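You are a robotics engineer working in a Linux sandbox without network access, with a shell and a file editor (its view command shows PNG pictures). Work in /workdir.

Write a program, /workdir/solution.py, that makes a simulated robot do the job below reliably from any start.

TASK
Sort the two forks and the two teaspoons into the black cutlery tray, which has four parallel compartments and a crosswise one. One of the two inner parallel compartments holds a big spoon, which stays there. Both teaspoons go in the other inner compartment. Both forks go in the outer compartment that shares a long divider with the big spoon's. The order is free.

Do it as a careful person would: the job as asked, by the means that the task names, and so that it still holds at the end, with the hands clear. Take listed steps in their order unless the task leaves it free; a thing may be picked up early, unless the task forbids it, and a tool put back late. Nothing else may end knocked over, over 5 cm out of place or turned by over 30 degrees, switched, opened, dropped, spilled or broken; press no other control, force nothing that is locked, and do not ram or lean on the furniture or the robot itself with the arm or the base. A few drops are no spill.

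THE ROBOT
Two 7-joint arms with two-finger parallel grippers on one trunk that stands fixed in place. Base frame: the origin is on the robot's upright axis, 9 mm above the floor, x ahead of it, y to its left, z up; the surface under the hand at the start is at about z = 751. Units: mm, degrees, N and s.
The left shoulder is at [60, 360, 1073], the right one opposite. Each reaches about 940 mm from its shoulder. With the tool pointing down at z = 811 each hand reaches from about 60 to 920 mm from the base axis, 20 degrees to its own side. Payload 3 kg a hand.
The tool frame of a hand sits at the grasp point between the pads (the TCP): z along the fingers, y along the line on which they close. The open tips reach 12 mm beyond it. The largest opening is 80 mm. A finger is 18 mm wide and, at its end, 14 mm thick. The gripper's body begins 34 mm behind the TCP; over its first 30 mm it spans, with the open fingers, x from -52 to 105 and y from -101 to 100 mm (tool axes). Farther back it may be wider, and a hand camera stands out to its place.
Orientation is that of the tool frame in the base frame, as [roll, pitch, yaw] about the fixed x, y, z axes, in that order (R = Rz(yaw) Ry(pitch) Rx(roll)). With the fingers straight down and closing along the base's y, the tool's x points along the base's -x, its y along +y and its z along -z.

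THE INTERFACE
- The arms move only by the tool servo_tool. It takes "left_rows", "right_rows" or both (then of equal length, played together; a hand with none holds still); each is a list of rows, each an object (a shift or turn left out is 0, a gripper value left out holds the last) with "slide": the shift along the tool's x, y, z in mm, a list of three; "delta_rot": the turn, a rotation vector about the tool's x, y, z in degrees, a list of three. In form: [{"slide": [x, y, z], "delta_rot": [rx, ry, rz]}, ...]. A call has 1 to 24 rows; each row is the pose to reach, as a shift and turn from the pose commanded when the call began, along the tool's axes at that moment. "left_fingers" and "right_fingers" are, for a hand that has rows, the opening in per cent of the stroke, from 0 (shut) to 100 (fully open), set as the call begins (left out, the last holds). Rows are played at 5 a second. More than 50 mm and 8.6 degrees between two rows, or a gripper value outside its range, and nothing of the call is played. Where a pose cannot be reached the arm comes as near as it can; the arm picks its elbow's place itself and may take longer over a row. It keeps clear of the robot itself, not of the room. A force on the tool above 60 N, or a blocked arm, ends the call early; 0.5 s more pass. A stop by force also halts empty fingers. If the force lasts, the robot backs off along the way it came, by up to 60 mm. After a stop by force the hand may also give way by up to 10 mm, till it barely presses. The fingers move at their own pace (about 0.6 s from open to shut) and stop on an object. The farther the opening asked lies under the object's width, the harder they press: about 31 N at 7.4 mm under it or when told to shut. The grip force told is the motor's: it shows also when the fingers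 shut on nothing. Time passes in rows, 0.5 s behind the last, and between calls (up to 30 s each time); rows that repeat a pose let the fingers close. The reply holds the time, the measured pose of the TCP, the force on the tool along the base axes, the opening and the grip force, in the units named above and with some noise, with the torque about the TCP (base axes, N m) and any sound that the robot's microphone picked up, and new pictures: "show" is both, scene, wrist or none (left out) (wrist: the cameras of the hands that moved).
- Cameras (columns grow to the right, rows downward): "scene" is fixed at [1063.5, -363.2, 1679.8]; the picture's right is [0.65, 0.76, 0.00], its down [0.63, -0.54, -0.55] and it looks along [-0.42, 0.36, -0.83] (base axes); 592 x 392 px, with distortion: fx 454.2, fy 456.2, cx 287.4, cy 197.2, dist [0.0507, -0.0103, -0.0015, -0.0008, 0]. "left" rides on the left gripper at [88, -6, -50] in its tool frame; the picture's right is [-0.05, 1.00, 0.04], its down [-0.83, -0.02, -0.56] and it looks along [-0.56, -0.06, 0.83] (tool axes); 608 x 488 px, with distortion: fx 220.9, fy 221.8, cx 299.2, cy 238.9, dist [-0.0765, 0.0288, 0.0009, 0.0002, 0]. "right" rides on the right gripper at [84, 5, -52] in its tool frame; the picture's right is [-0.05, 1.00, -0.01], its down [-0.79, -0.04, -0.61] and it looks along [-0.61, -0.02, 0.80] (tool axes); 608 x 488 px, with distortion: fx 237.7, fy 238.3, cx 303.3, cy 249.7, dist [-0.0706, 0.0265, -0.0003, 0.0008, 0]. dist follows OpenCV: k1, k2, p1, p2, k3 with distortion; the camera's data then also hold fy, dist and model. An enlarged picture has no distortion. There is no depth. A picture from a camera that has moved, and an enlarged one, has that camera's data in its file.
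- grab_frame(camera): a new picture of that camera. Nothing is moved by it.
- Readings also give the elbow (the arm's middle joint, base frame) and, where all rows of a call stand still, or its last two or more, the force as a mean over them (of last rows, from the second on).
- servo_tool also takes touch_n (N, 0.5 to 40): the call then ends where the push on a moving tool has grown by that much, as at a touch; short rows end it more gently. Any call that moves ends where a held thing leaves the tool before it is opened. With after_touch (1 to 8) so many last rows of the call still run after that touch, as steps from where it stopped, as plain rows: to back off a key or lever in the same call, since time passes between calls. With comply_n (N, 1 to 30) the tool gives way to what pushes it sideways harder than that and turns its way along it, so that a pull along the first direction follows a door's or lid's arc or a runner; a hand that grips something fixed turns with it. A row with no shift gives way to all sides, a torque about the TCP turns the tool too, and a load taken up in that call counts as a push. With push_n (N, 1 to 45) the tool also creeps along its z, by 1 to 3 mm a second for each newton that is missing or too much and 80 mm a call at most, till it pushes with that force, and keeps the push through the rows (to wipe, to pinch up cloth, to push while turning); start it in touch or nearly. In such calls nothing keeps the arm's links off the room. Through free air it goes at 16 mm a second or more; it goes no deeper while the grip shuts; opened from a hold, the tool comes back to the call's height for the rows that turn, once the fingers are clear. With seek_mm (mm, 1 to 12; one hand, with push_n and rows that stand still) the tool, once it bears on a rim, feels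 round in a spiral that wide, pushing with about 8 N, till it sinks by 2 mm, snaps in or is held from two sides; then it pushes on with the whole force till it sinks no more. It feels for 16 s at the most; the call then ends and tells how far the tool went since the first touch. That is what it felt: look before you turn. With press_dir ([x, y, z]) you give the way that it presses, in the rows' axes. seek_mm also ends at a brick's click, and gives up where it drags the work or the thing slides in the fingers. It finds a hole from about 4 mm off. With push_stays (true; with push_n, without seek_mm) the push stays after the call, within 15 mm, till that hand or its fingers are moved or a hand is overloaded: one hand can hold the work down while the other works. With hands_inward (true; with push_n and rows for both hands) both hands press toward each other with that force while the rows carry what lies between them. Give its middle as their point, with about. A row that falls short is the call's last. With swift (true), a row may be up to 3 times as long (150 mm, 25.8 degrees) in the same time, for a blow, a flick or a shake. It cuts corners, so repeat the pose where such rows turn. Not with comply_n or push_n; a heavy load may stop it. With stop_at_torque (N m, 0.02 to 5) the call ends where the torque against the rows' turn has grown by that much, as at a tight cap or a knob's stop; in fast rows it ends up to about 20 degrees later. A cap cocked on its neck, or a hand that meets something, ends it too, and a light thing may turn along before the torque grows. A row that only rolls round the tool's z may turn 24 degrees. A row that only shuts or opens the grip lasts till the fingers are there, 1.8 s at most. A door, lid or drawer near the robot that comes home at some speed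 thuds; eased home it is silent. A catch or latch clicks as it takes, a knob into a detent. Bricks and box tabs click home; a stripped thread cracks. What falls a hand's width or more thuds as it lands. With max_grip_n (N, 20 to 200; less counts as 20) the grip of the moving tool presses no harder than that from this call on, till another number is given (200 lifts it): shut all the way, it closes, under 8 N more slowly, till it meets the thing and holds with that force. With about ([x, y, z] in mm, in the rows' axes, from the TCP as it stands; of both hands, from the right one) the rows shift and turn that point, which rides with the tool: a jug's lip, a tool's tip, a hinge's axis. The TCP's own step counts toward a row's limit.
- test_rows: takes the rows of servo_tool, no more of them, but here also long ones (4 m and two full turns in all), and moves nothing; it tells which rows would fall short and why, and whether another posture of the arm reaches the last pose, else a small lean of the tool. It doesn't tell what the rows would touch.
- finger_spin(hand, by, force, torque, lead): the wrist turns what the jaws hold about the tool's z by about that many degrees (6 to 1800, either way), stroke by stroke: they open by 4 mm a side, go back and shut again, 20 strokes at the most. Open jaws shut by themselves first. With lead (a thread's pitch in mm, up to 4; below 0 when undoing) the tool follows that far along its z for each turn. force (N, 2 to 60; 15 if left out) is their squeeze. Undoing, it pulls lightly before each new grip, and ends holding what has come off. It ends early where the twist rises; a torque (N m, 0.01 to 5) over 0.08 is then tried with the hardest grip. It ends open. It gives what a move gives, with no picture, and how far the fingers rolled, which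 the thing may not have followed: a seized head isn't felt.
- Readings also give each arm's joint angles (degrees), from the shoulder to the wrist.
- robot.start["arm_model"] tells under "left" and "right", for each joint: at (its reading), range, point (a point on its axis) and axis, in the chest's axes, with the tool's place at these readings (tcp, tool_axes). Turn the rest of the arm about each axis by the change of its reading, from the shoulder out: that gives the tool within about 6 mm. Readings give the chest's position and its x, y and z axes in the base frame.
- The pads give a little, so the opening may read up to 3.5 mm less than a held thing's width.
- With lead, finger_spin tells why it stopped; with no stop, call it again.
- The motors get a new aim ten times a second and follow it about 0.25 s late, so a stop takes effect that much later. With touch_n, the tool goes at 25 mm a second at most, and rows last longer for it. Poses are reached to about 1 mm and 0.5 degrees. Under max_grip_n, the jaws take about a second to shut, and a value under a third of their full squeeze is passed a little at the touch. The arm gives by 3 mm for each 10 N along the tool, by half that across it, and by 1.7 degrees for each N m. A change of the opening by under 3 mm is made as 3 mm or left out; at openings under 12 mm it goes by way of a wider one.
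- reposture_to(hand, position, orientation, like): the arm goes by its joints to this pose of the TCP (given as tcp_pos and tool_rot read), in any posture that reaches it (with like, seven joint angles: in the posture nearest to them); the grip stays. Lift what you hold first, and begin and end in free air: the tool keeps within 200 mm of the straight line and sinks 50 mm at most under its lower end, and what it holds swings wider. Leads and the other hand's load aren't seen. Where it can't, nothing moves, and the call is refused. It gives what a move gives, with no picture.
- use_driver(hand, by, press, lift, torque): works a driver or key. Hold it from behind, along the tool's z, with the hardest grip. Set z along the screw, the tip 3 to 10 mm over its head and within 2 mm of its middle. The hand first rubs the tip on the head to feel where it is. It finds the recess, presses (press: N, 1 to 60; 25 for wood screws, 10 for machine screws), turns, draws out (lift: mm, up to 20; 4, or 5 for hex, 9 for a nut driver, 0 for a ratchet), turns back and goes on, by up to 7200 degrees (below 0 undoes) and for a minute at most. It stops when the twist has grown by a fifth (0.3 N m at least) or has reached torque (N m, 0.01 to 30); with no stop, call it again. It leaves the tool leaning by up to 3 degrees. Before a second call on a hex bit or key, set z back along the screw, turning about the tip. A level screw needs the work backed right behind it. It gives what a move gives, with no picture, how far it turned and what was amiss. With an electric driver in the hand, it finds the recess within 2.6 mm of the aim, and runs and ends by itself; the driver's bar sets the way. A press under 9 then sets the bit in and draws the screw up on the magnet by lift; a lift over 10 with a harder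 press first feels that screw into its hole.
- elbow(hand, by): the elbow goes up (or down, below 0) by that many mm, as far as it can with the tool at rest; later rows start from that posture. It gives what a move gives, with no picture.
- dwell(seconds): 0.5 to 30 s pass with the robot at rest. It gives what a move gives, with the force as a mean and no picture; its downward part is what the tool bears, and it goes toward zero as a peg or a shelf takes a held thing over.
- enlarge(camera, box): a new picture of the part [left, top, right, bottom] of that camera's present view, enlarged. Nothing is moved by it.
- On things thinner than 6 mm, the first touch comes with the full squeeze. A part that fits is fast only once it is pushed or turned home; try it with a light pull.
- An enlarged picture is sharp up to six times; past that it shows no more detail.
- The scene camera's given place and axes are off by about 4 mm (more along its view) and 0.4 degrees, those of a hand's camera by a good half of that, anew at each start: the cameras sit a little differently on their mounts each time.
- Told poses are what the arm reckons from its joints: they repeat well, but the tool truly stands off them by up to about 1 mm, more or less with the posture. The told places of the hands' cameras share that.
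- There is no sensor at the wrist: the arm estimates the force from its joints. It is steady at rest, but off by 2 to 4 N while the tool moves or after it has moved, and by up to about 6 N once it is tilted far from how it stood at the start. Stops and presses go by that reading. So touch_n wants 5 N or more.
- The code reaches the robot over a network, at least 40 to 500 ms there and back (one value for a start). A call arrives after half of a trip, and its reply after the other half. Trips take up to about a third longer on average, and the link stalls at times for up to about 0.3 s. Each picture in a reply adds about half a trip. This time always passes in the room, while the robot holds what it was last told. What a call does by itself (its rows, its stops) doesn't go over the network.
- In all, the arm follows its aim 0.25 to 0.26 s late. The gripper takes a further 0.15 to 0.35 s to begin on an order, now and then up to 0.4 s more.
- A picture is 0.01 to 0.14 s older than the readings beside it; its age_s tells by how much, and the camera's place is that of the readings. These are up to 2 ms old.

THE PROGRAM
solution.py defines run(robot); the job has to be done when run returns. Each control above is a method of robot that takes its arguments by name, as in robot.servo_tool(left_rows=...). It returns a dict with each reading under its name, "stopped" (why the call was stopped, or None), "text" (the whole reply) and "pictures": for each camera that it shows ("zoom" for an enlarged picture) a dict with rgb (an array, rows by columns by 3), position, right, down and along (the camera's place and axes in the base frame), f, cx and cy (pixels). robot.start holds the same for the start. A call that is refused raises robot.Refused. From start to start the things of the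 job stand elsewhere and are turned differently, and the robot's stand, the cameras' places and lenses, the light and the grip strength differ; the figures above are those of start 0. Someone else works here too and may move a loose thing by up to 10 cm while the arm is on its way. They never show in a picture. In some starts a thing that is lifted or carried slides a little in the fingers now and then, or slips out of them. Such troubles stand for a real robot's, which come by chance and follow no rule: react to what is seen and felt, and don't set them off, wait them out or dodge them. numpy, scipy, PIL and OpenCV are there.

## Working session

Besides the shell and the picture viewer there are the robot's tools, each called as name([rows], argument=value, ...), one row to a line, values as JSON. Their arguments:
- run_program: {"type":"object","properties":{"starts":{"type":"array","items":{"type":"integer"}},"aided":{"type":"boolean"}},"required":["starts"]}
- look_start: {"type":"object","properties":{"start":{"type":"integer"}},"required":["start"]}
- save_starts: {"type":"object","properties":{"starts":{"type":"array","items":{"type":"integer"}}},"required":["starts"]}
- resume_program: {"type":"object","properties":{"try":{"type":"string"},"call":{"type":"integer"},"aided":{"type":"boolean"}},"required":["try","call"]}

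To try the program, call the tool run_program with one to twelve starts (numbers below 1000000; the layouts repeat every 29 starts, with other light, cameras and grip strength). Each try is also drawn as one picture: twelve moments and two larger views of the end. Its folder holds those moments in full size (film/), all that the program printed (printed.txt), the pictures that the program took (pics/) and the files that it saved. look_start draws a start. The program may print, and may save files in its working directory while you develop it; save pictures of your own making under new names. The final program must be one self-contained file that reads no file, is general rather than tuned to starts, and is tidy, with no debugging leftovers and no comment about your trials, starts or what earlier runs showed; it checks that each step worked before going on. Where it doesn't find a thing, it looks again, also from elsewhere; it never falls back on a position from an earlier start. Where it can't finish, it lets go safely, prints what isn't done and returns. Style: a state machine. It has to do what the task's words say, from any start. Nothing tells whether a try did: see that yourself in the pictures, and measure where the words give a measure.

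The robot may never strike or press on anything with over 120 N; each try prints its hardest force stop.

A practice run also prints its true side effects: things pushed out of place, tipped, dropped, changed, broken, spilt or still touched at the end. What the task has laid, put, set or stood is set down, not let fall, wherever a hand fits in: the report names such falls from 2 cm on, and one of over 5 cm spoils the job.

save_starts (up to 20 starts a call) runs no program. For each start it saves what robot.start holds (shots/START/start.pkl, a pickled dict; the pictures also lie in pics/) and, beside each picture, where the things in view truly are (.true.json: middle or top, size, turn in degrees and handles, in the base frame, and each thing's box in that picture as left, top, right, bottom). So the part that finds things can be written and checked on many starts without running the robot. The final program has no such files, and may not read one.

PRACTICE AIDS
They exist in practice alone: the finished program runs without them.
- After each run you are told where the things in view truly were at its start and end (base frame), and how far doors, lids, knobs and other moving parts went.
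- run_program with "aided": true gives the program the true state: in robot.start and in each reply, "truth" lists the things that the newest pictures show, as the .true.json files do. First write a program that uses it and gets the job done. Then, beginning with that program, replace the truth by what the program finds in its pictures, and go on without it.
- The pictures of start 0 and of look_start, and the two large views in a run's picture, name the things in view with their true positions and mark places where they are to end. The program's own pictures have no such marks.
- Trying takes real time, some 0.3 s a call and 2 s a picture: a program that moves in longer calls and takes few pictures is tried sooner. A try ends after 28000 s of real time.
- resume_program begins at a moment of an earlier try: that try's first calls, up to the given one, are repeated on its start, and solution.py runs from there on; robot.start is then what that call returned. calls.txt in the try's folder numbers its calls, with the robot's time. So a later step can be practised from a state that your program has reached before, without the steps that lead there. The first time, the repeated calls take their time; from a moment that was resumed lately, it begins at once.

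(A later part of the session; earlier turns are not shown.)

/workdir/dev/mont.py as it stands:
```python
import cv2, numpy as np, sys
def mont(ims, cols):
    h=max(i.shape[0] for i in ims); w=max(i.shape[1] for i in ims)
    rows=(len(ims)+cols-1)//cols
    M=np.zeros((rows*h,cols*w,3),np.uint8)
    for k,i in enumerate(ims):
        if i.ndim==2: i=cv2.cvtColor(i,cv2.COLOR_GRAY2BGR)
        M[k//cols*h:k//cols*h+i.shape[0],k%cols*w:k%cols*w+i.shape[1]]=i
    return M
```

View /workdir/view/scenes0.png

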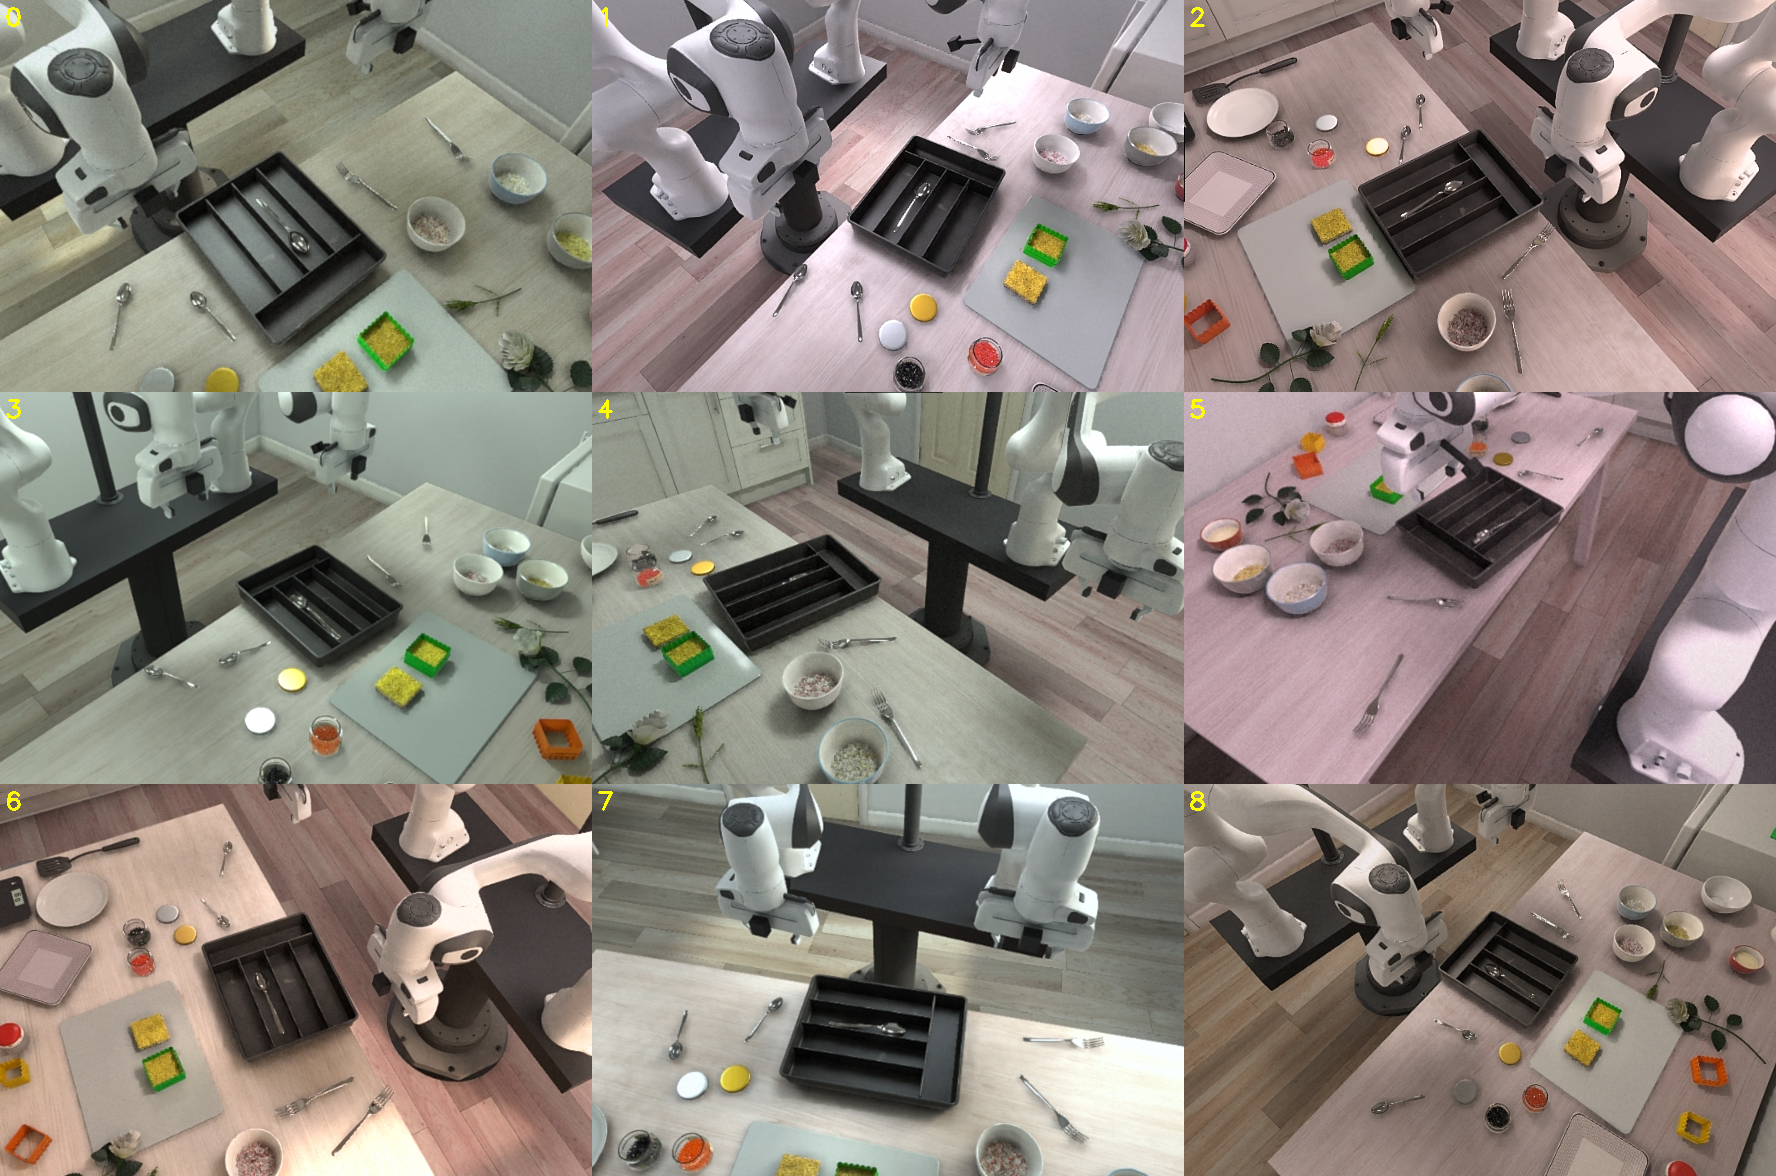

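View /workdir/view/scenes9.png

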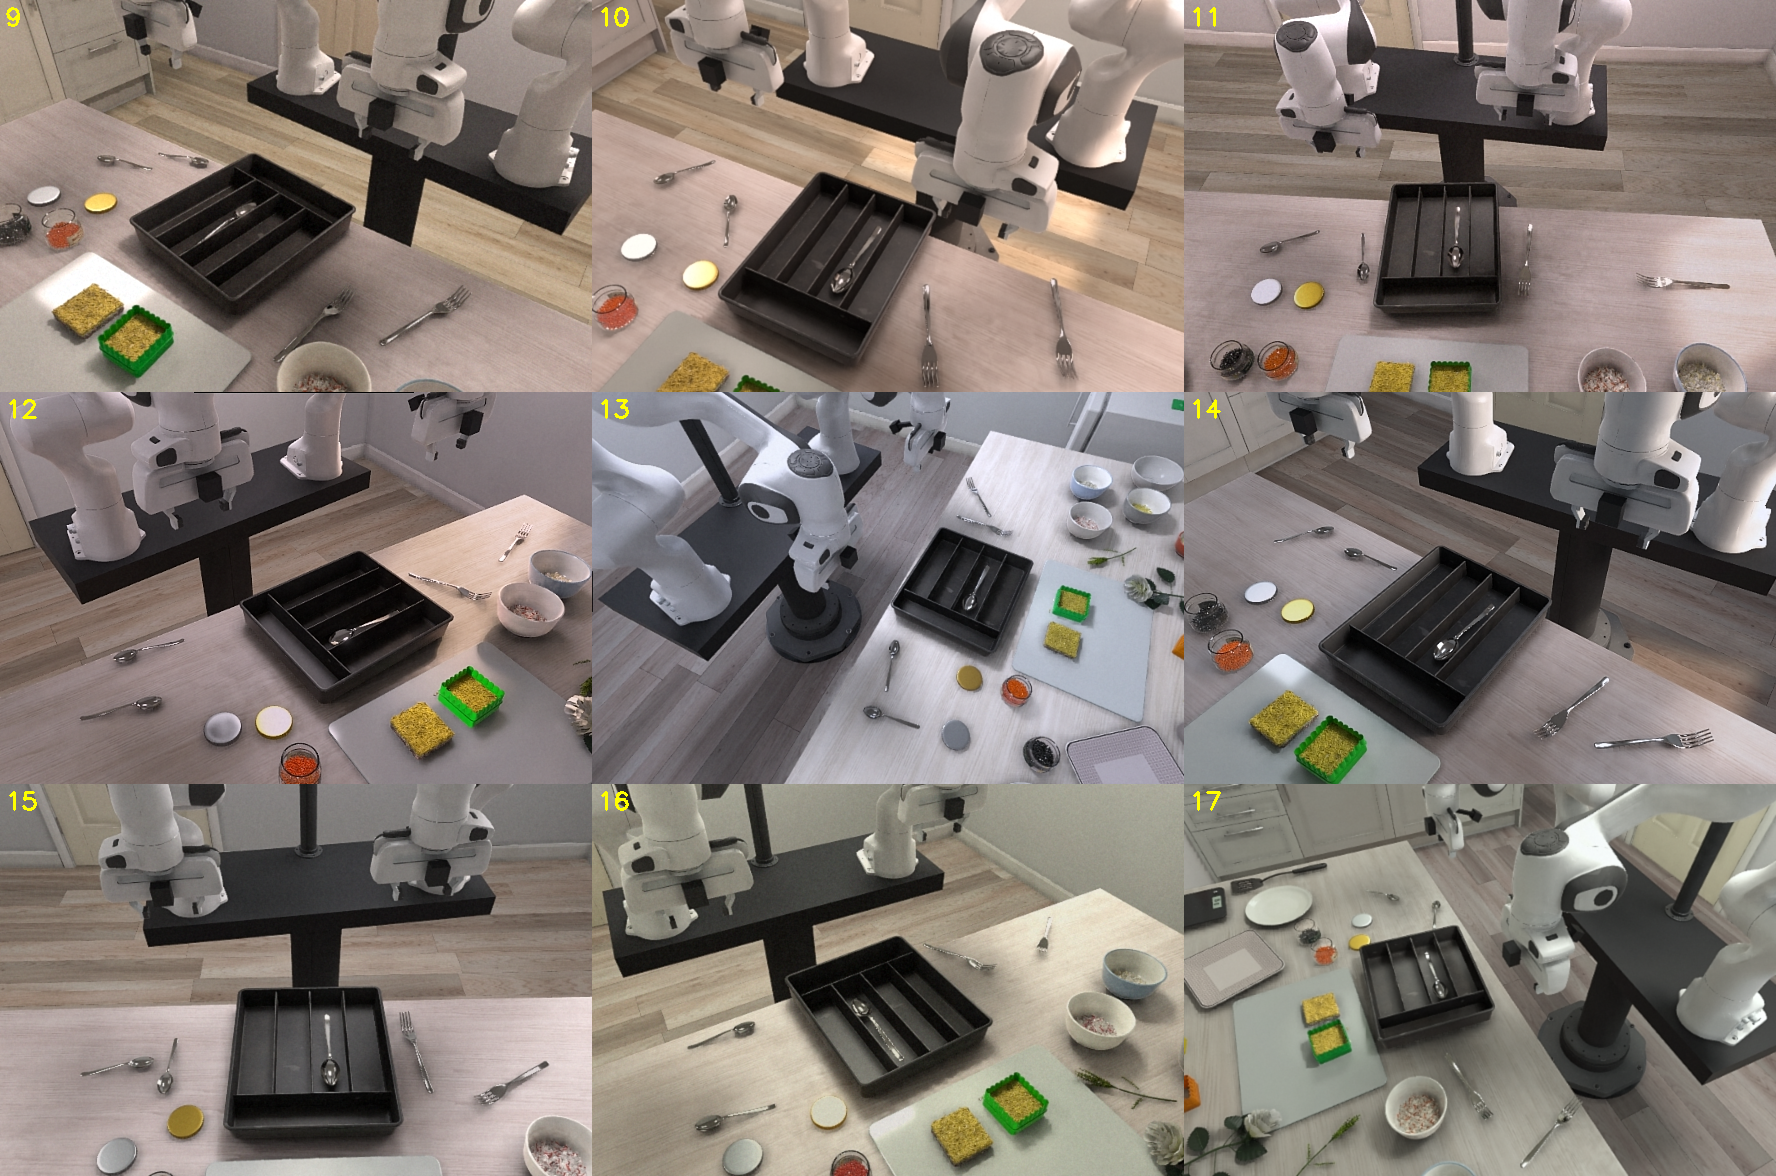

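```bash
cd /workdir; python3 -c "
import sys; sys.path.insert(0,'dev')
from mont import *
ims=[]
for s in (1,4,5):
  for c in ('right','left'):
    i=cv2.imread(f'shots/{s}/pics/000_{c}.png'); cv2.putText(i,str(s),(5,25),0,0.8,(0,255,255),2); ims.append(i)
cv2.imwrite(f'view/wr.png',mont(ims,2))
import pickle
from scipy.spatial.transform import Rotation as R
np.set_printoptions(precision=2,suppress=True)
for s in range(18):
    d=pickle.load(open(f'shots/{s}/start.pkl','rb'))
    for h in ('left','right'):
        p=d['pictures'][h]; Rm=R.from_euler('xyz',d[h+'_tool_rot'],degrees=True).as_matrix()
        print(s,h[0],np.round(d[h+'_tcp_pos']),np.round(d[h+'_tool_rot']),np.round(Rm.T@(p['position']-d[h+'_tcp_pos'])),Rm.T@p['along'],p['f'],p['rgb'].shape[:2], d['pictures']['scene']['f'])
"
```

```text
0 l [ 608.  296. 1053.] [ 180.    0. -180.] [ 87.  -5. -50.] [-0.56 -0.06  0.83] 220.9 (488, 608) 454.2
0 r [ 605. -269. 1046.] [-180.    0. -180.] [ 84.   4. -53.] [-0.61 -0.02  0.8 ] 237.7 (488, 608) 454.2
1 l [ 666.  137. 1060.] [-180.    0. -180.] [ 84.  -3. -49.] [-0.54  0.05  0.84] 232.0 (488, 608) 366.0
1 r [ 510. -376. 1088.] [-180.   -0. -180.] [ 91.   3. -55.] [-0.52 -0.01  0.85] 245.4 (488, 608) 366.0
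2 l [ 576.  313. 1099.] [ 180.    0. -180.] [ 82.  -5. -50.] [-0.58 -0.05  0.81] 224.9 (488, 608) 529.7
2 r [ 566. -255. 1057.] [-180.    0.  180.] [ 91.   5. -55.] [-0.57 -0.03  0.82] 213.8 (488, 608) 529.7
3 l [ 635.  246. 1007.] [-180.    0. -180.] [ 92.  -4. -53.] [-0.57 -0.06  0.82] 217.7 (488, 608) 524.5
3 r [ 510. -169. 1080.] [180.   0. 180.] [ 94.   4. -54.] [-0.63 -0.03  0.78] 240.1 (488, 608) 524.5
4 l [ 460.  724. 1000.] [180.   0. 180.] [ 89.   3. -52.] [-0.58 -0.04  0.81] 224.4 (488, 608) 434.1
4 r [ 590. -224. 1103.] [-180.    0.  180.] [ 93.   0. -55.] [-0.61 -0.06  0.79] 243.7 (488, 608) 434.1
5 l [ 593.  331. 1078.] [180.   0. 180.] [ 93.  -5. -52.] [-0.63  0.04  0.78] 247.4 (488, 608) 455.1
5 r [ 660. -108. 1082.] [-180.    0. -180.] [ 95.  -6. -55.] [-0.56  0.05  0.83] 261.7 (488, 608) 455.1
6 l [ 537.  199. 1037.] [180.   0. 180.] [ 88.   2. -49.] [-0.6  -0.07  0.8 ] 289.9 (488, 608) 540.4
6 r [ 529. -349. 1087.] [-180.    0.  180.] [ 88.  -3. -54.] [-0.53  0.04  0.85] 223.6 (488, 608) 540.4
7 l [ 512.  388. 1076.] [180.   0. 180.] [ 86.  -1. -50.] [-0.56  0.01  0.83] 218.6 (488, 608) 470.9
7 r [ 559. -118. 1000.] [ 180.    0. -180.] [ 88.   1. -54.] [-0.62  0.03  0.78] 215.3 (488, 608) 470.9
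8 l [ 502.  279. 1054.] [180.   0. 180.] [ 93.   1. -53.] [-0.56 -0.05  0.83] 242.0 (488, 608) 355.6
8 r [ 638. -196. 1007.] [180.   0. 180.] [ 86.  -3. -54.] [-0.57  0.01  0.82] 308.9 (488, 608) 355.6
9 l [ 572.  261. 1015.] [-180.    0. -180.] [ 91.  -4. -54.] [-0.57 -0.04  0.82] 214.0 (488, 608) 501.2
9 r [ 655. -218. 1053.] [ 180.    0. -180.] [ 84.   3. -50.] [-0.57  0.01  0.82] 250.1 (488, 608) 501.2
10 l [ 647.  251. 1007.] [180.   0. 180.] [ 87.   3. -52.] [-0.52  0.03  0.85] 283.8 (488, 608) 523.0
10 r [ 583. -232. 1039.] [-180.    0.  180.] [ 86.  -4. -49.] [-0.52  0.05  0.85] 221.9 (488, 608) 523.0
11 l [ 490.  259. 1079.] [ 180.    0. -180.] [ 87.   5. -54.] [-0.54 -0.05  0.84] 229.9 (488, 608) 458.3
11 r [ 556. -142.  987.] [ 180.    0. -180.] [ 87.  -4. -49.] [-0.56  0.04  0.82] 248.2 (488, 608) 458.3
12 l [ 649.  183. 1066.] [ 180.    0. -180.] [ 83.   4. -50.] [-0.58  0.04  0.81] 218.0 (488, 608) 500.4
12 r [ 540. -327. 1052.] [-180.   -0.  180.] [ 92.   3. -52.] [-0.61 -0.07  0.79] 216.0 (488, 608) 500.4
13 l [469. 233. 984.] [-180.    0. -180.] [ 86.  -5. -53.] [-0.62 -0.06  0.78] 207.1 (488, 608) 351.7
13 r [ 466. -223.  983.] [180.   0. 180.] [ 86.  -3. -49.] [-0.58  0.06  0.81] 223.5 (488, 608) 351.7
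14 l [ 617.  203. 1091.] [ 180.    0. -180.] [ 83.   5. -52.] [-0.62 -0.02  0.79] 204.8 (488, 608) 522.4
14 r [ 595. -368. 1065.] [-180.   -0. -180.] [ 89.  -6. -52.] [-0.58 -0.    0.81] 207.5 (488, 608) 522.4
15 l [ 533.  112. 1061.] [-180.    0. -180.] [ 88.   2. -50.] [-0.61 -0.01  0.8 ] 221.8 (488, 608) 496.8
15 r [ 476. -350. 1027.] [ 180.    0. -180.] [ 88.  -6. -50.] [-0.62 -0.02  0.78] 241.6 (488, 608) 496.8
16 l [ 465.  248. 1056.] [-180.   -0. -180.] [ 87.  -2. -53.] [-0.55  0.04  0.83] 316.3 (488, 608) 487.7
16 r [ 542. -294. 1045.] [ 180.    0. -180.] [ 91.  -4. -50.] [-0.58 -0.04  0.82] 255.7 (488, 608) 487.7
17 l [ 547.  243. 1018.] [ 180.    0. -180.] [ 84.   3. -48.] [-0.52 -0.01  0.86] 252.2 (488, 608) 405.1
17 r [ 526. -301.  991.] [-180.   -0. -180.] [ 85.   2. -54.] [-0.61 -0.03  0.79] 242.5 (488, 608) 405.1
```

View /workdir/view/wr.png

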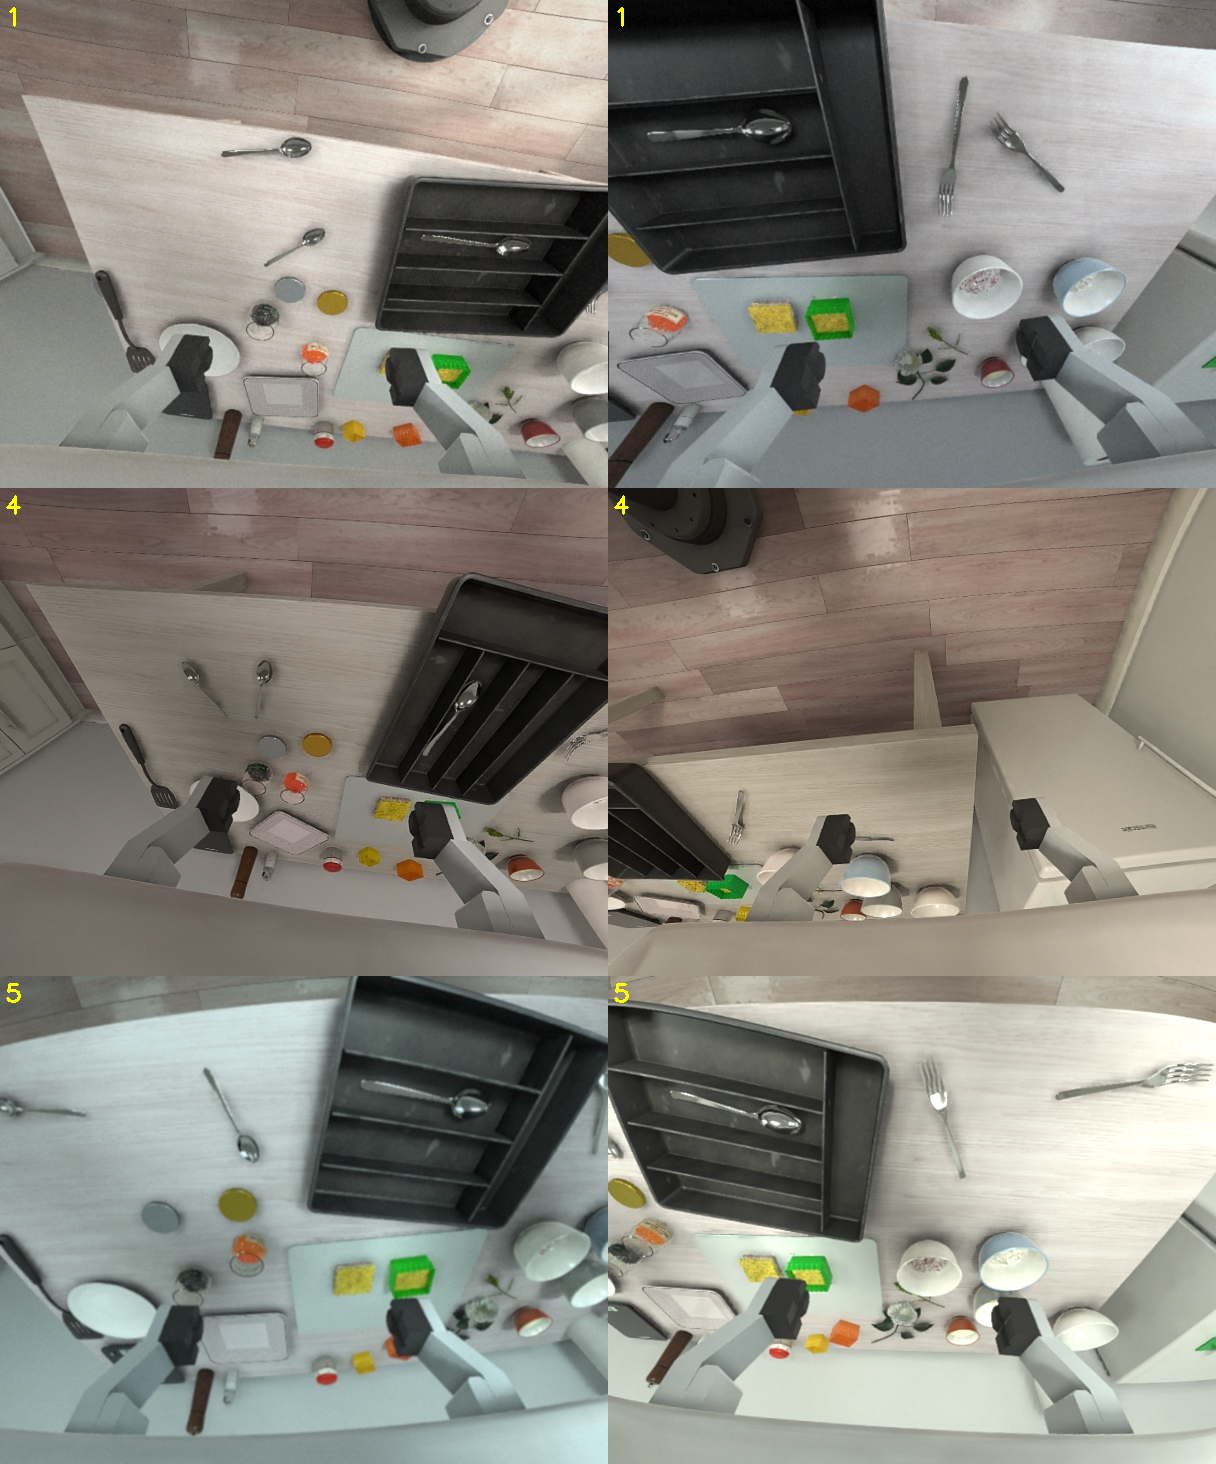

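```bash
cd /workdir; cat > dev/base.py <<'E'
import numpy as np, cv2, pickle
from scipy.spatial.transform import Rotation as Rot
def down(yaw=0., pitch=0., roll=0.):
    # yaw 0: tool x along -x of the base
    return (Rot.from_euler('z',yaw,degrees=True)*Rot.from_matrix(np.diag([-1.,1,-1]))*Rot.from_euler('x',roll,degrees=True)*Rot.from_euler('y',pitch,degrees=True)).as_matrix()
class Rig:
    def __init__(s,robot): s.r=robot; s.last=dict(robot.start); s.log={}
    def pose(s,h): return np.array(s.last[h+'_tcp_pos'],float), Rot.from_euler('xyz',s.last[h+'_tool_rot'],degrees=True).as_matrix()
    def move(s,h,p=None,R=None,step=40.,**kw):
        p0,R0=s.pose(h)
        p=p0 if p is None else np.array(p,float); R=R0 if R is None else R
        d=R0.T@(p-p0); w=Rot.from_matrix(R0.T@R).as_rotvec(degrees=True)
        n=int(max(1,np.ceil(np.linalg.norm(d)/step),np.ceil(np.linalg.norm(w)/8)))
        hold=kw.pop('hold',0)
        rows=[{'slide':(d*min(1,k/n)).tolist(),'delta_rot':(w*min(1,k/n)).tolist()} for k in range(1,min(n+hold,24)+1)]
        k2=dict(kw)
        if 'fingers' in k2: k2[h+'_fingers']=k2.pop('fingers')
        rep=s.r.servo_tool(**{h+'_rows':rows},**k2); s.last.update(rep)
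        if rep['stopped']: print('STOP',rep['stopped'])
        elif n>24: return s.move(h,p,R,step,hold=hold,**kw)
        return rep
    def shot(s,cam,name,box=None):
        rep=s.r.grab_frame(camera=cam) if box is None else s.r.enlarge(camera=cam,box=[int(b) for b in box])
        pic=rep['pictures'][cam if box is None else 'zoom']
        s.log[name]=dict(pic=pic,left=s.pose('left'),right=s.pose('right'),truth=rep.get('truth'))
        return rep
    def save(s): pickle.dump(s.log,open('log.pkl','wb'))
def project(pic,P):
    P=np.asarray(P,float)-pic['position']
    z=P@pic['along']; x=P@pic['right']/z; y=P@pic['down']/z
    k1,k2,p1,p2,k3=pic.get('dist',np.zeros(5)); r2=x*x+y*y; g=1+r2*(k1+r2*(k2+r2*k3))
    return np.stack([pic['f']*(x*g+2*p1*x*y+p2*(r2+2*x*x))+pic['cx'],pic.get('fy',pic['f'])*(y*g+p1*(r2+2*y*y)+2*p2*x*y)+pic['cy']],-1)
E
cat > dev/p1.py <<'E'
def run(robot):
    g=Rig(robot)
    print(robot.start['truth'])
    # look at the left hand with the right camera
    rep=g.move('left',[560,120,1000],down(0)); print(rep['text']); print(rep.keys())
    rep=g.move('right',[560,-170,1000],down(90,-55)); print(rep['text'])
    rep=g.shot('right','hand_side'); print(rep['text'], rep.keys())
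    c=project(rep['pictures']['right'],[540,120,1040])
    rep=g.shot('right','hand_side_z',[c[0]-120,c[1]-100,c[0]+120,c[1]+100]); print(rep['text'],{k:(v.shape if k=='rgb' else v) for k,v in rep['pictures']['zoom'].items()})
    g.move('left',[560,120,1000],down(-90))
    rep=g.shot('right','hand_front_z',[c[0]-120,c[1]-100,c[0]+120,c[1]+100])
    g.move('left',[560,120,1000],down(-45),fingers=0)
    rep=g.shot('right','hand_45_z',[c[0]-120,c[1]-100,c[0]+120,c[1]+100])
    rep=g.move('left',[560,120,1000],down(90)); print(rep['text'])
    rep=g.shot('right','hand_back_z',[c[0]-120,c[1]-100,c[0]+120,c[1]+100])
    print(robot.test_rows(left_rows=[{'slide':[0,-200,200]},{'slide':[0,-400,200]}]))
    g.move('left',[600,350,1000],down(0),fingers=100)
    g.move('right',[700,-53,1050],down(0,15)); g.shot('right','tray')
    g.shot('right','tray_z',[100,50,500,370])
    g.save()
E
cat dev/base.py dev/p1.py > solution.py
```

```text
(no output)
```

run_program(starts=[0], aided=true)

```text
start 0: the program ran to its end; ended at 28 s after 15 calls; force stops 0; side effects: none; picture: runs/002_start0/film.png
truly, at the start (base frame, mm): fork middle [700.0, 214.0, 763.0], turned -174.0 degrees; cutlery tray top [647.0, 58.0, 755.0], turned -92.0 degrees; fork middle [730.0, 486.0, 763.0], turned -14.0 degrees; teaspoon middle [719.0, -264.0, 758.0], turned -176.0 degrees; cutlery tray top [643.0, -88.0, 755.0], turned -92.0 degrees; teaspoon middle [592.0, -408.0, 758.0], turned 138.0 degrees; black caviar jar lid middle [761.0, -419.0, 756.0], turned -49.0 degrees; cutlery tray middle [679.0, -53.0, 777.0], turned -92.0 degrees; red caviar jar lid middle [841.0, -327.0, 756.0], turned -145.0 degrees; spoon middle [645.0, -15.0, 764.0], turned -2.0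 degrees; bowl of chopped crab stick middle [886.0, 225.0, 788.0], turned -89.0 degrees; opened jar of red caviar middle [907.0, -417.0, 778.0], turned -151.0 degrees
truly, at the end (base frame, mm): fork middle [700.0, 214.0, 763.0], turned -174.0 degrees; cutlery tray top [647.0, 58.0, 755.0], turned -92.0 degrees; fork middle [730.0, 486.0, 763.0], turned -14.0 degrees; teaspoon middle [719.0, -264.0, 758.0], turned -176.0 degrees; cutlery tray top [643.0, -88.0, 755.0], turned -92.0 degrees; teaspoon middle [592.0, -408.0, 758.0], turned 138.0 degrees; cutlery tray middle [679.0, -53.0, 777.0], turned -92.0 degrees; spoon middle [645.0, -15.0, 764.0], turned -2.0 degrees; bowl of chopped crab stick middle [886.0, 225.0, 788.0], turned -89.0 degrees; large square mould middle [987.0, -36.0, 777.0], turned -91.0 degrees; layered salad portion middle [988.0, -37.0, 767.0]; bowl of chopped egg middle [929.0, 470.0, 788.0], turned -146.0 degrees; layered salad portion middle [980.0, -152.0, 767.0]; red caviar jar lid middle [841.0, -327.0, 756.0], turned -145.0 degrees
6]
left_elbow: [164.0, 314.1, 1379.0]
right_tcp_pos: [560.5, -170.7, 1000.0]
right_tool_rot: [179.9, 55.0, -90.2]
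right_ft_force: [2.4, -3.4, 2.2]
right_moment: [-0.31, 0.08, 0.22]
right_width: 80.1
right_finger_force: 0.1
right_joint angles: [7.3, 4.6, -0.6, 131.3, 68.0, 61.4, -128.0]
right_elbow: [167.1, -346.9, 1381.0]
left joints allow a turn about the tool's z of: [320.0, 0.0]
chest position: [-0.0, -0.2, 1072.9]
chest axes: [[1.0, 0.0, 0.0], [0.0, 1.0, 0.0], [0.0, 0.0, 1.0]]
{'stopped': None, 'text': 'left hand would fall short: row 2 (row 2: the arm is stretched; short by 132.0 mm and 0.0 degrees; no clear posture reaches the last pose from here)', 'left hand would fall short': 'row 2 (row 2: the arm is stretched; short by 132.0 mm and 0.0 degrees; no clear posture reaches the last pose from here)', 'truth': [{'name': 'fork', 'centre': [700.0, 214.0, 763.0], 'size': [183.0, 24.0, 23.0], 'yaw': -174.0, 'tilt': 0, 'foot_top_z': [751.0, 774.0], 'handles': [[725.0, 216.0, 759.0]]}, {'name': 'cutlery tray', 'top': [647.0, 58.0, 755.0], 'size': [62.0, 281.0], 'yaw': -92.0}, {'name': 'fork', 'centre': [730.0, 486.0, 763.0], 'size': [183.0, 24.0, 23.0], 'yaw': -14.0, 'tilt': 0, 'foot_top_z': [751.0, 774.0], 'handles': [[705.0, 493.0, 759.0]]}, {'name': 'teaspoon', 'centre': [719.0, -264.0, 758.0], 'size': [140.0, 29.0, 14.0], 'yaw': -176.0, 'tilt': 0, 'foot_top_z': [751.0, 765.0], 'handles': [[739.0, -262.0, 758.0]]}, {'name': 'cutlery tray', 'top': [643.0, -88.0, 755.0], 'size': [62.0, 281.0], 'yaw': -92.0}, {'name': 'teaspoon', 'centre': [592.0, -408.0, 758.0], 'size': [140.0, 29.0, 14.0], 'yaw': 138.0, 'tilt': 0, 'foot_top_z': [751.0, 765.0], 'handles': [[607.0, -421.0, 758.0]]}, {'name': 'cutlery tray', 'centre': [679.0, -53.0, 777.0], 'size': [311.0, 381.0, 51.0], 'yaw': -92.0, 'tilt': 0, 'foot_top_z': [751.0, 802.0]}, {'name': 'spoon', 'centre': [645.0, -15.0, 764.0], 'size': [189.0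, 39.0, 18.0], 'yaw': -2.0, 'tilt': 0, 'foot_top_z': [755.0, 773.0], 'handles': [[619.0, -14.0, 764.0]]}, {'name': 'black caviar jar lid', 'centre': [761.0, -419.0, 756.0], 'size': [64.0, 64.0, 9.0], 'yaw': -49.0, 'tilt': 0, 'foot_top_z': [751.0, 760.0]}, {'name': 'red caviar jar lid', 'centre': [841.0, -327.0, 756.0], 'size': [64.0, 64.0, 9.0], 'yaw': -145.0, 'tilt': 0, 'foot_top_z': [751.0, 760.0]}, {'name': 'bowl of chopped crab stick', 'centre': [886.0, 225.0, 788.0], 'size': [124.0, 121.0, 73.0], 'yaw': -89.0, 'tilt': 0, 'foot_top_z': [751.0, 824.0]}], 'pictures': {}}
```

```bash
cd /workdir; ls runs/002_start0 runs/002_start0/pics; cat runs/002_start0/calls.txt | cut -c1-150; grep -v "^\[{'name\|^{'stopped" runs/002_start0/printed.txt | cut -c1-600 | grep -v "^chest\|elbow\|moment\|finger_force" | head -70
```

```text
runs/002_start0:
calls.txt
film
film.png
log.pkl
pics
printed.txt
solution.py

runs/002_start0/pics:
000_left.json
000_left.png
000_right.json
000_right.png
000_scene.json
000_scene.png
004_right.json
004_right.png
005_zoom.json
005_zoom.png
007_zoom.json
007_zoom.png
010_zoom.json
010_zoom.png
013_zoom.json
013_zoom.png
018_right.json
018_right.png
019_zoom.json
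019_zoom.png
1 1.8 s servo_tool
2 5.3 s servo_tool
3 5.8 s grab_frame
4 6.5 s enlarge
5 10.1 s servo_tool
6 10.5 s enlarge
7 12.9 s servo_tool
8 13.3 s enlarge
9 17.9 s servo_tool
10 18.4 s enlarge
11 19.1 s test_rows
12 22.4 s servo_tool
13 26.2 s servo_tool
14 26.6 s grab_frame
15 27.3 s enlarge
t: 1.8
left_tcp_pos: [559.8, 119.6, 1000.4]
left_tool_rot: [179.9, 0.0, -180.0]
left_ft_force: [-0.3, 3.0, 0.1]
left_width: 80.1
left_joint angles: [13.7, 5.9, 12.2, 122.3, -1.8, 52.0, 27.0]
right_tcp_pos: [604.6, -269.1, 1046.0]
right_tool_rot: [-180.0, 0.0, -179.9]
right_ft_force: [0.5, 1.0, -0.9]
right_width: 80.1
right_joint angles: [5.6, 2.2, 3.9, 119.6, -0.2, 58.2, 9.4]
left joints allow a turn about the tool's z of: [230.0, -90.0]
t: 5.3
left_tcp_pos: [559.9, 120.1, 999.9]
left_tool_rot: [180.0, 0.0, -180.0]
left_ft_force: [1.3, 1.8, -0.3]
left_width: 80.1
left_joint angles: [13.7, 5.9, 12.2, 122.5, -1.5, 51.8, 26.7]
right_tcp_pos: [560.4, -170.5, 1000.2]
right_tool_rot: [-179.8, 55.0, -89.7]
right_ft_force: [2.0, -3.1, 2.0]
right_width: 80.1
right_joint angles: [7.3, 4.6, -0.6, 131.3, 67.9, 61.5, -128.2]
right joints allow a turn about the tool's z of: [240.0, -80.0]
taken dict_keys(['stopped', 'text', 'taken', 'truth', 'pictures'])
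2.36 times; it has an f, cx and cy of its own {'position': array([ 556.6, -261.7,  961.4]), 'right': array([-0.9986,  0.0231,  0.047 ]), 'down': array([ 0.046 , -0.0417,  0.9981]), 'along': array([0.025 , 0.9988, 0.0406]), 'f': 560.5, 'cx': 260.2, 'cy': 151.0, 'age_s': 0.036, 'rgb': (486, 608, 3)}
t: 17.9
left_tcp_pos: [560.4, 120.7, 1000.3]
left_tool_rot: [-179.9, 0.2, -89.9]
left_ft_force: [1.1, 0.1, -0.5]
left_width: 0.0
left_joint angles: [17.9, 5.8, 7.8, 122.4, -1.3, 51.9, 116.6]
right_tcp_pos: [560.5, -170.7, 1000.0]
right_tool_rot: [179.9, 55.0, -90.2]
right_ft_force: [2.4, -3.4, 2.2]
right_width: 80.1
right_joint angles: [7.3, 4.6, -0.6, 131.3, 68.0, 61.4, -128.0]
left joints allow a turn about the tool's z of: [320.0, 0.0]
```

```bash
cd /workdir; cat > dev/t.py <<'E'
import sys; sys.path.insert(0,'dev')
from mont import *; from base import *
L=pickle.load(open('runs/002_start0/log.pkl','rb'))
ims=[]
def box(im,pic,p,R,lo,hi,col):
    import itertools
    C=np.array(list(itertools.product(*zip(lo,hi))),float); uv=project(pic,C@R.T+p)
    for i in range(8):
        for j in range(i):
            if (C[i]!=C[j]).sum()==1: cv2.line(im,tuple(np.int32(uv[i])),tuple(np.int32(uv[j])),col,1)
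for k in ['hand_side_z','hand_front_z','hand_45_z','hand_back_z','tray','tray_z']:
    e=L[k]; im=e['pic']['rgb'][...,::-1].copy()
    if 'hand' in k:
        box(im,e['pic'],*e['left'],(-52,-101,-64),(105,100,-34),(0,255,0))
    ims.append(im)
cv2.imwrite('view/a.png',mont(ims,3))
E
python3 dev/t.py
```

```text
(no output)
```

View /workdir/view/a.png

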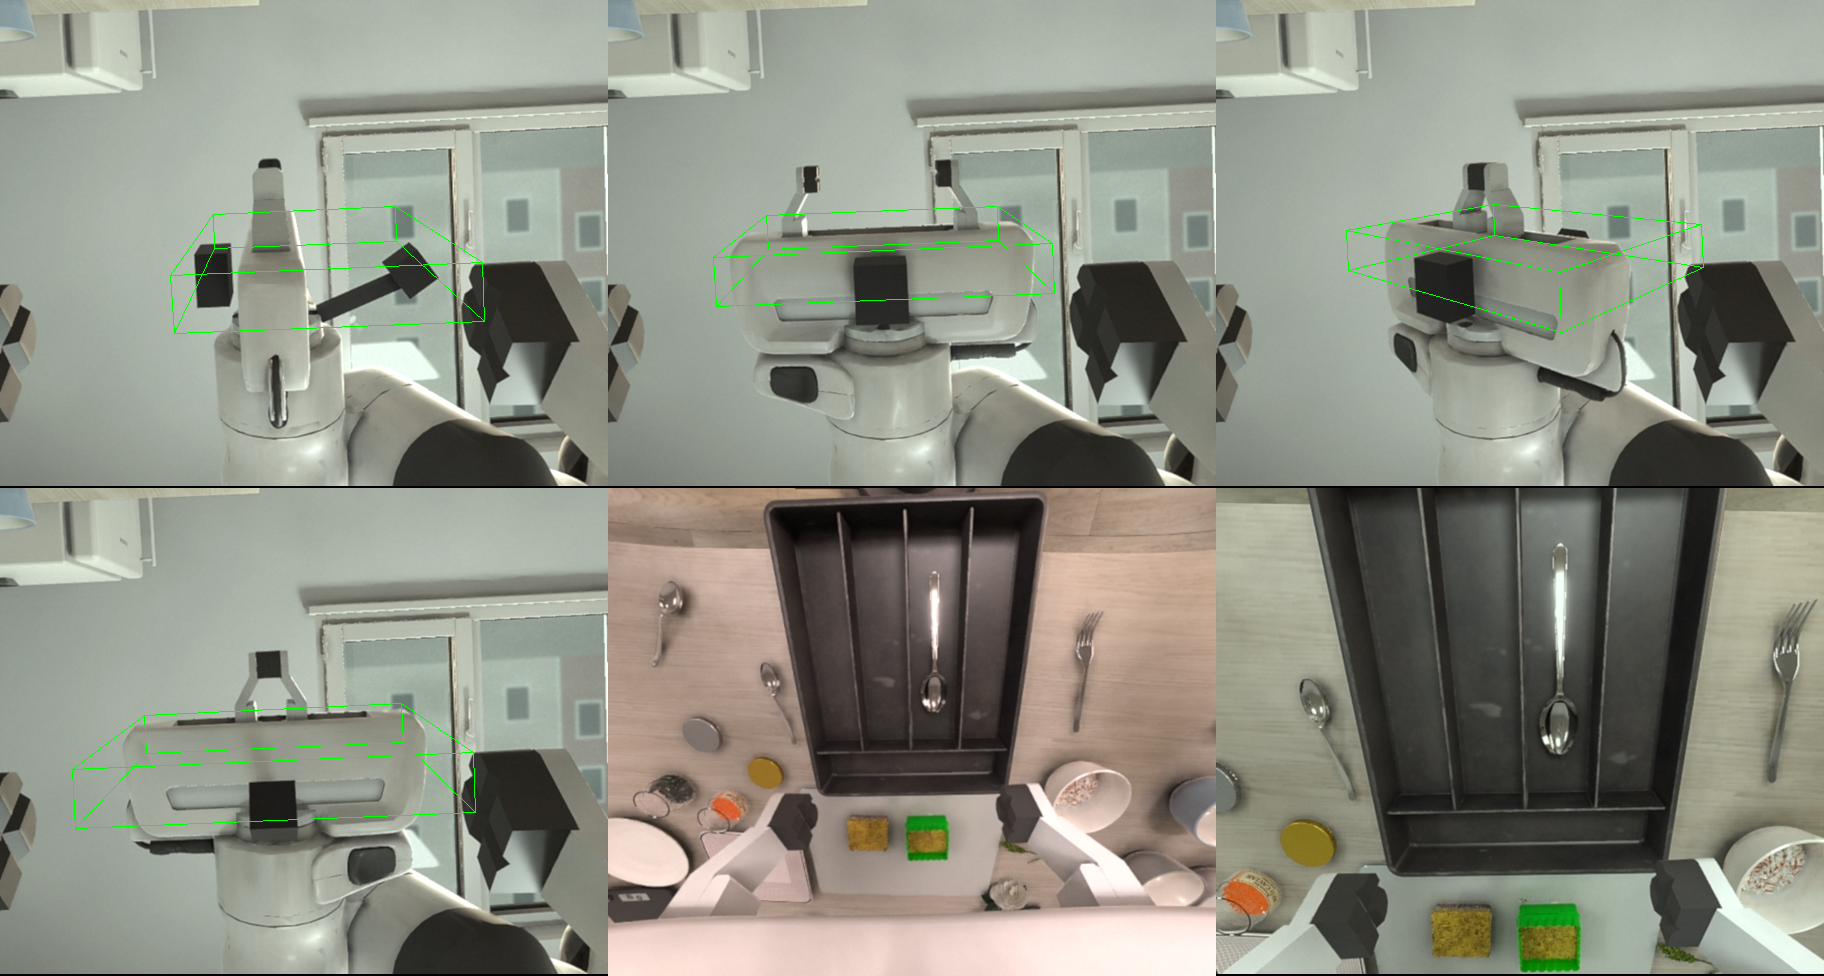

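```bash
cd /workdir; cat > dev/p2.py <<'E'
def run(robot):
    g=Rig(robot)
    T=robot.start['truth']
    fork=min([t for t in T if t['name']=='fork'],key=lambda t:abs(abs(t['yaw'])-90))
    tsp=min([t for t in T if t['name']=='teaspoon'],key=lambda t:abs(abs(t['yaw'])-90))
    tray=[t for t in T if t['name']=='cutlery tray' and 'centre' in t][0]
    z0=tray['foot_top_z'][0]
    mount={}
    for h in ('left','right'):
        p,R=g.pose(h); pic=robot.start['pictures'][h]
        mount[h]=dict(pic,position=R.T@(pic['position']-p),right=R.T@pic['right'],down=R.T@pic['down'],along=R.T@pic['along'])
    def zoom(h,name,pts,pad=5):
        p,R=g.pose(h); m=mount[h]
        pic=dict(m,position=p+R@m['position'],right=R@m['right'],down=R@m['down'],along=R@m['along'])
        uv=project(pic,pts); lo=np.maximum(uv.min(0)-pad,0); hi=np.minimum(uv.max(0)+pad,[608,488])
        rep=g.shot(h,name,[*lo,*hi]); print(name,lo,hi,rep['text'],rep['pictures']['zoom']['rgb'].shape)
    def corners(t):
        a=np.radians(t['yaw']); u=np.array([np.cos(a),np.sin(a),0]); v=np.array([-u[1],u[0],0])
        return np.array([t['centre']+i*u*t['size'][0]/2+j*v*t['size'][1]/2+np.array([0,0,k*t['size'][2]/2]) for i in(-1,1) for j in(-1,1) for k in(-1,1)])
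    def cam_at(h,c,R): g.move(h,np.array(c)-R@mount[h]['position'],R,hold=2)
    for h,t in (('left',fork),('right',tsp)):
        yaw=t['yaw']%180-90; d=np.array([np.cos(np.radians(yaw)),np.sin(np.radians(yaw)),0]); c=np.array(t['centre']); c[2]=z0
        cam_at(h,c+[0,0,300],down(yaw,15)); zoom(h,t['name']+'_top',corners(t),12)
        cam_at(h,c-220*d+[0,0,150],down(yaw,-45))
        cam_at(h,c-220*d+[0,0,35 if h=='left' else 10],down(yaw,-45)); zoom(h,t['name']+'_side',corners(t),12)
        cam_at(h,c-220*d+[0,0,300],down(yaw,0))
    c=np.array(tray['centre']); c[2]=z0
    cam_at('right',c+[0,0,400],down(0,25)); zoom('right','tray_top',corners(tray))
    cam_at('right',c+[-280,0,250],down(0,-10)); zoom('right','tray_front',corners(tray))
    cam_at('right',c+[0,-300,250],down(90,-10)); zoom('right','tray_right',corners(tray))
    g.move('right',[550,-400,1050],down(0))
    cam_at('left',c+[0,300,250],down(-90,-10)); zoom('left','tray_left',corners(tray))
    g.log['truth']=T
    g.save()
E
cat dev/base.py dev/p2.py > solution.py
```

```text
(no output)
```

run_program(starts=[12], aided=true)

```text
start 12: the program ran to its end; ended at 28 s after 21 calls; force stops 0; side effects: none; picture: runs/003_start12/film.png
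truly, at the start (base frame, mm): fork middle [728.0, 176.0, 767.0], turned 20.0 degrees; cutlery tray top [784.0, -78.0, 760.0], turned 177.0 degrees; fork middle [722.0, 449.0, 767.0], turned 103.0 degrees; teaspoon middle [491.0, -454.0, 763.0], turned -102.0 degrees; cutlery tray top [646.0, -71.0, 760.0], turned 177.0 degrees; teaspoon middle [595.0, -558.0, 763.0], turned 65.0 degrees; black caviar jar lid middle [740.0, -439.0, 760.0], turned -83.0 degrees; bowl of chopped crab stick middle [909.0, 190.0, 792.0], turned -55.0 degrees; red caviar jar lid middle [784.0, -363.0, 760.0], turned -80.0 degrees; cutlery tray middle [679.0, -104.0, 782.0], turned 177.0 degrees; bowl of chopped egg middle [880.0, 349.0, 792.0], turned -139.0 degrees; spoon middle [715.0, -75.0, 769.0], turned -93.0 degrees
truly, at the end (base frame, mm): fork middle [728.0, 176.0, 767.0], turned 20.0 degrees; cutlery tray top [784.0, -78.0, 760.0], turned 177.0 degrees; fork middle [722.0, 449.0, 767.0], turned 103.0 degrees; teaspoon middle [491.0, -454.0, 763.0], turned -102.0 degrees; cutlery tray top [646.0, -71.0, 760.0], turned 177.0 degrees; teaspoon middle [595.0, -558.0, 763.0], turned 65.0 degrees; cutlery tray middle [679.0, -104.0, 782.0], turned 177.0 degrees; spoon middle [715.0, -75.0, 769.0], turned -93.0 degrees; bowl of chopped crab stick middle [909.0, 190.0, 792.0], turned -55.0 degrees; black caviar jar lid middle [740.0, -439.0, 760.0], turned -83.0 degrees; red caviar jar lid middle [784.0, -363.0, 760.0], turned -80.0 degrees; bowl of chopped egg middle [880.0, 349.0, 792.0], turned -139.0 degrees; large square mould middle [965.0, -66.0, 781.0], turned -93.0 degrees; layered salad portion middle [967.0, -66.0, 772.0]; layered salad portion middle [954.0, -180.0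, 771.0]; artificial sprig middle [1063.0, 186.0, 770.0], turned -63.0 degrees
fork_top [206.68186335 139.02175685] [389.45996622 191.96825847] 3.25 times; it has an f, cx and cy of its own (486, 608, 3)
fork_side [195.1021266  152.86067366] [403.54074419 214.87961179] 2.86 times; it has an f, cx and cy of its own (486, 608, 3)
teaspoon_top [244.55552009 126.38530752] [383.59695185 177.12017712] 4.25 times; it has an f, cx and cy of its own (486, 608, 3)
teaspoon_side [232.21842736 163.59225811] [396.95979125 210.83461653] 3.63 times; it has an f, cx and cy of its own (486, 608, 3)
tray_top [362.90489243  87.35332395] [608.         305.44738103] 2.08 times; it has an f, cx and cy of its own (486, 608, 3)
tray_front [353.72411085 102.49222199] [608.         303.63428896] 2.19 times; it has an f, cx and cy of its own (486, 608, 3)
tray_right [332.52292495 147.1593765 ] [608.         304.51721592] 2.04 times; it has an f, cx and cy of its own (486, 608, 3)
tray_left [163.61798717 171.40335582] [445.47484091 340.16436499] 2.08 times; it has an f, cx and cy of its own (486, 608, 3)
```

```bash
cd /workdir; cat > dev/t.py <<'E'
import sys; sys.path.insert(0,'dev')
from mont import *; from base import *
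L=pickle.load(open('runs/003_start12/log.pkl','rb')); T=L['truth']
def plane(pic,o,u,v,ur,vr,s):
    U,V=np.meshgrid(np.arange(*ur,1/s),np.arange(*vr,1/s))
    uv=project(pic,o+U[...,None]*u+V[...,None]*v).astype(np.float32)
    return cv2.remap(pic['rgb'][...,::-1].copy(),uv[...,0],uv[...,1],cv2.INTER_CUBIC)
ims=[]
for n in ('fork','teaspoon'):
    t=min([t for t in T if t['name']==n],key=lambda t:abs(abs(t['yaw'])-90))
    a=np.radians(t['yaw']); u=np.array([np.cos(a),np.sin(a),0]); v=np.array([-u[1],u[0],0]); c=np.array(t['centre']); c[2]=756
    for k,o,vv,vr in (('_top',c+[0,0,7],v,(-20,20)),('_side',c,np.array([0,0,-1.]),(-30,10))):
        im=plane(L[n+k]['pic'],o,u,vv,(-110,110),vr,6)
        for x in range(0,im.shape[1],60):
            for y in range(0,im.shape[0],30): cv2.circle(im,(x,y),1,(0,0,255),-1)
            cv2.putText(im,str(x//6-110),(x,12),0,0.4,(255,0,0))
        ims.append(im)
cv2.imwrite('view/a.png',mont(ims,1))
for k in L:
    if k!='truth': print(k,L[k]['pic']['position'],L[k]['right'][0])
cv2.imwrite('view/b.png',mont([L[k]['pic']['rgb'][...,::-1] for k in L if 'tray' in k],2))
E
python3 dev/t.py
```

```text
fork_top [ 722.6  449.2 1055.6] [ 540.3 -326.9 1052.3]
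fork_side [507.9 398.9 873.8] [ 540.3 -326.7 1052.5]
teaspoon_top [ 491.1 -455.2 1056.3] [ 564.2 -473.8  981.7]
teaspoon_side [ 276.1 -408.2  847.7] [ 375.5 -432.7  876.1]
tray_top [ 363.2 -329.4  985.8] [ 464.2 -349.6  959.6]
tray_front [ 365.4 -315.9  985.9] [ 467.  -334.8  960.3]
tray_right [ 380.8 -327.1  986.3] [ 484.2 -332.7  962. ]
tray_left [ 678.8  195.9 1006. ] [ 484.  -332.7  962. ]
```

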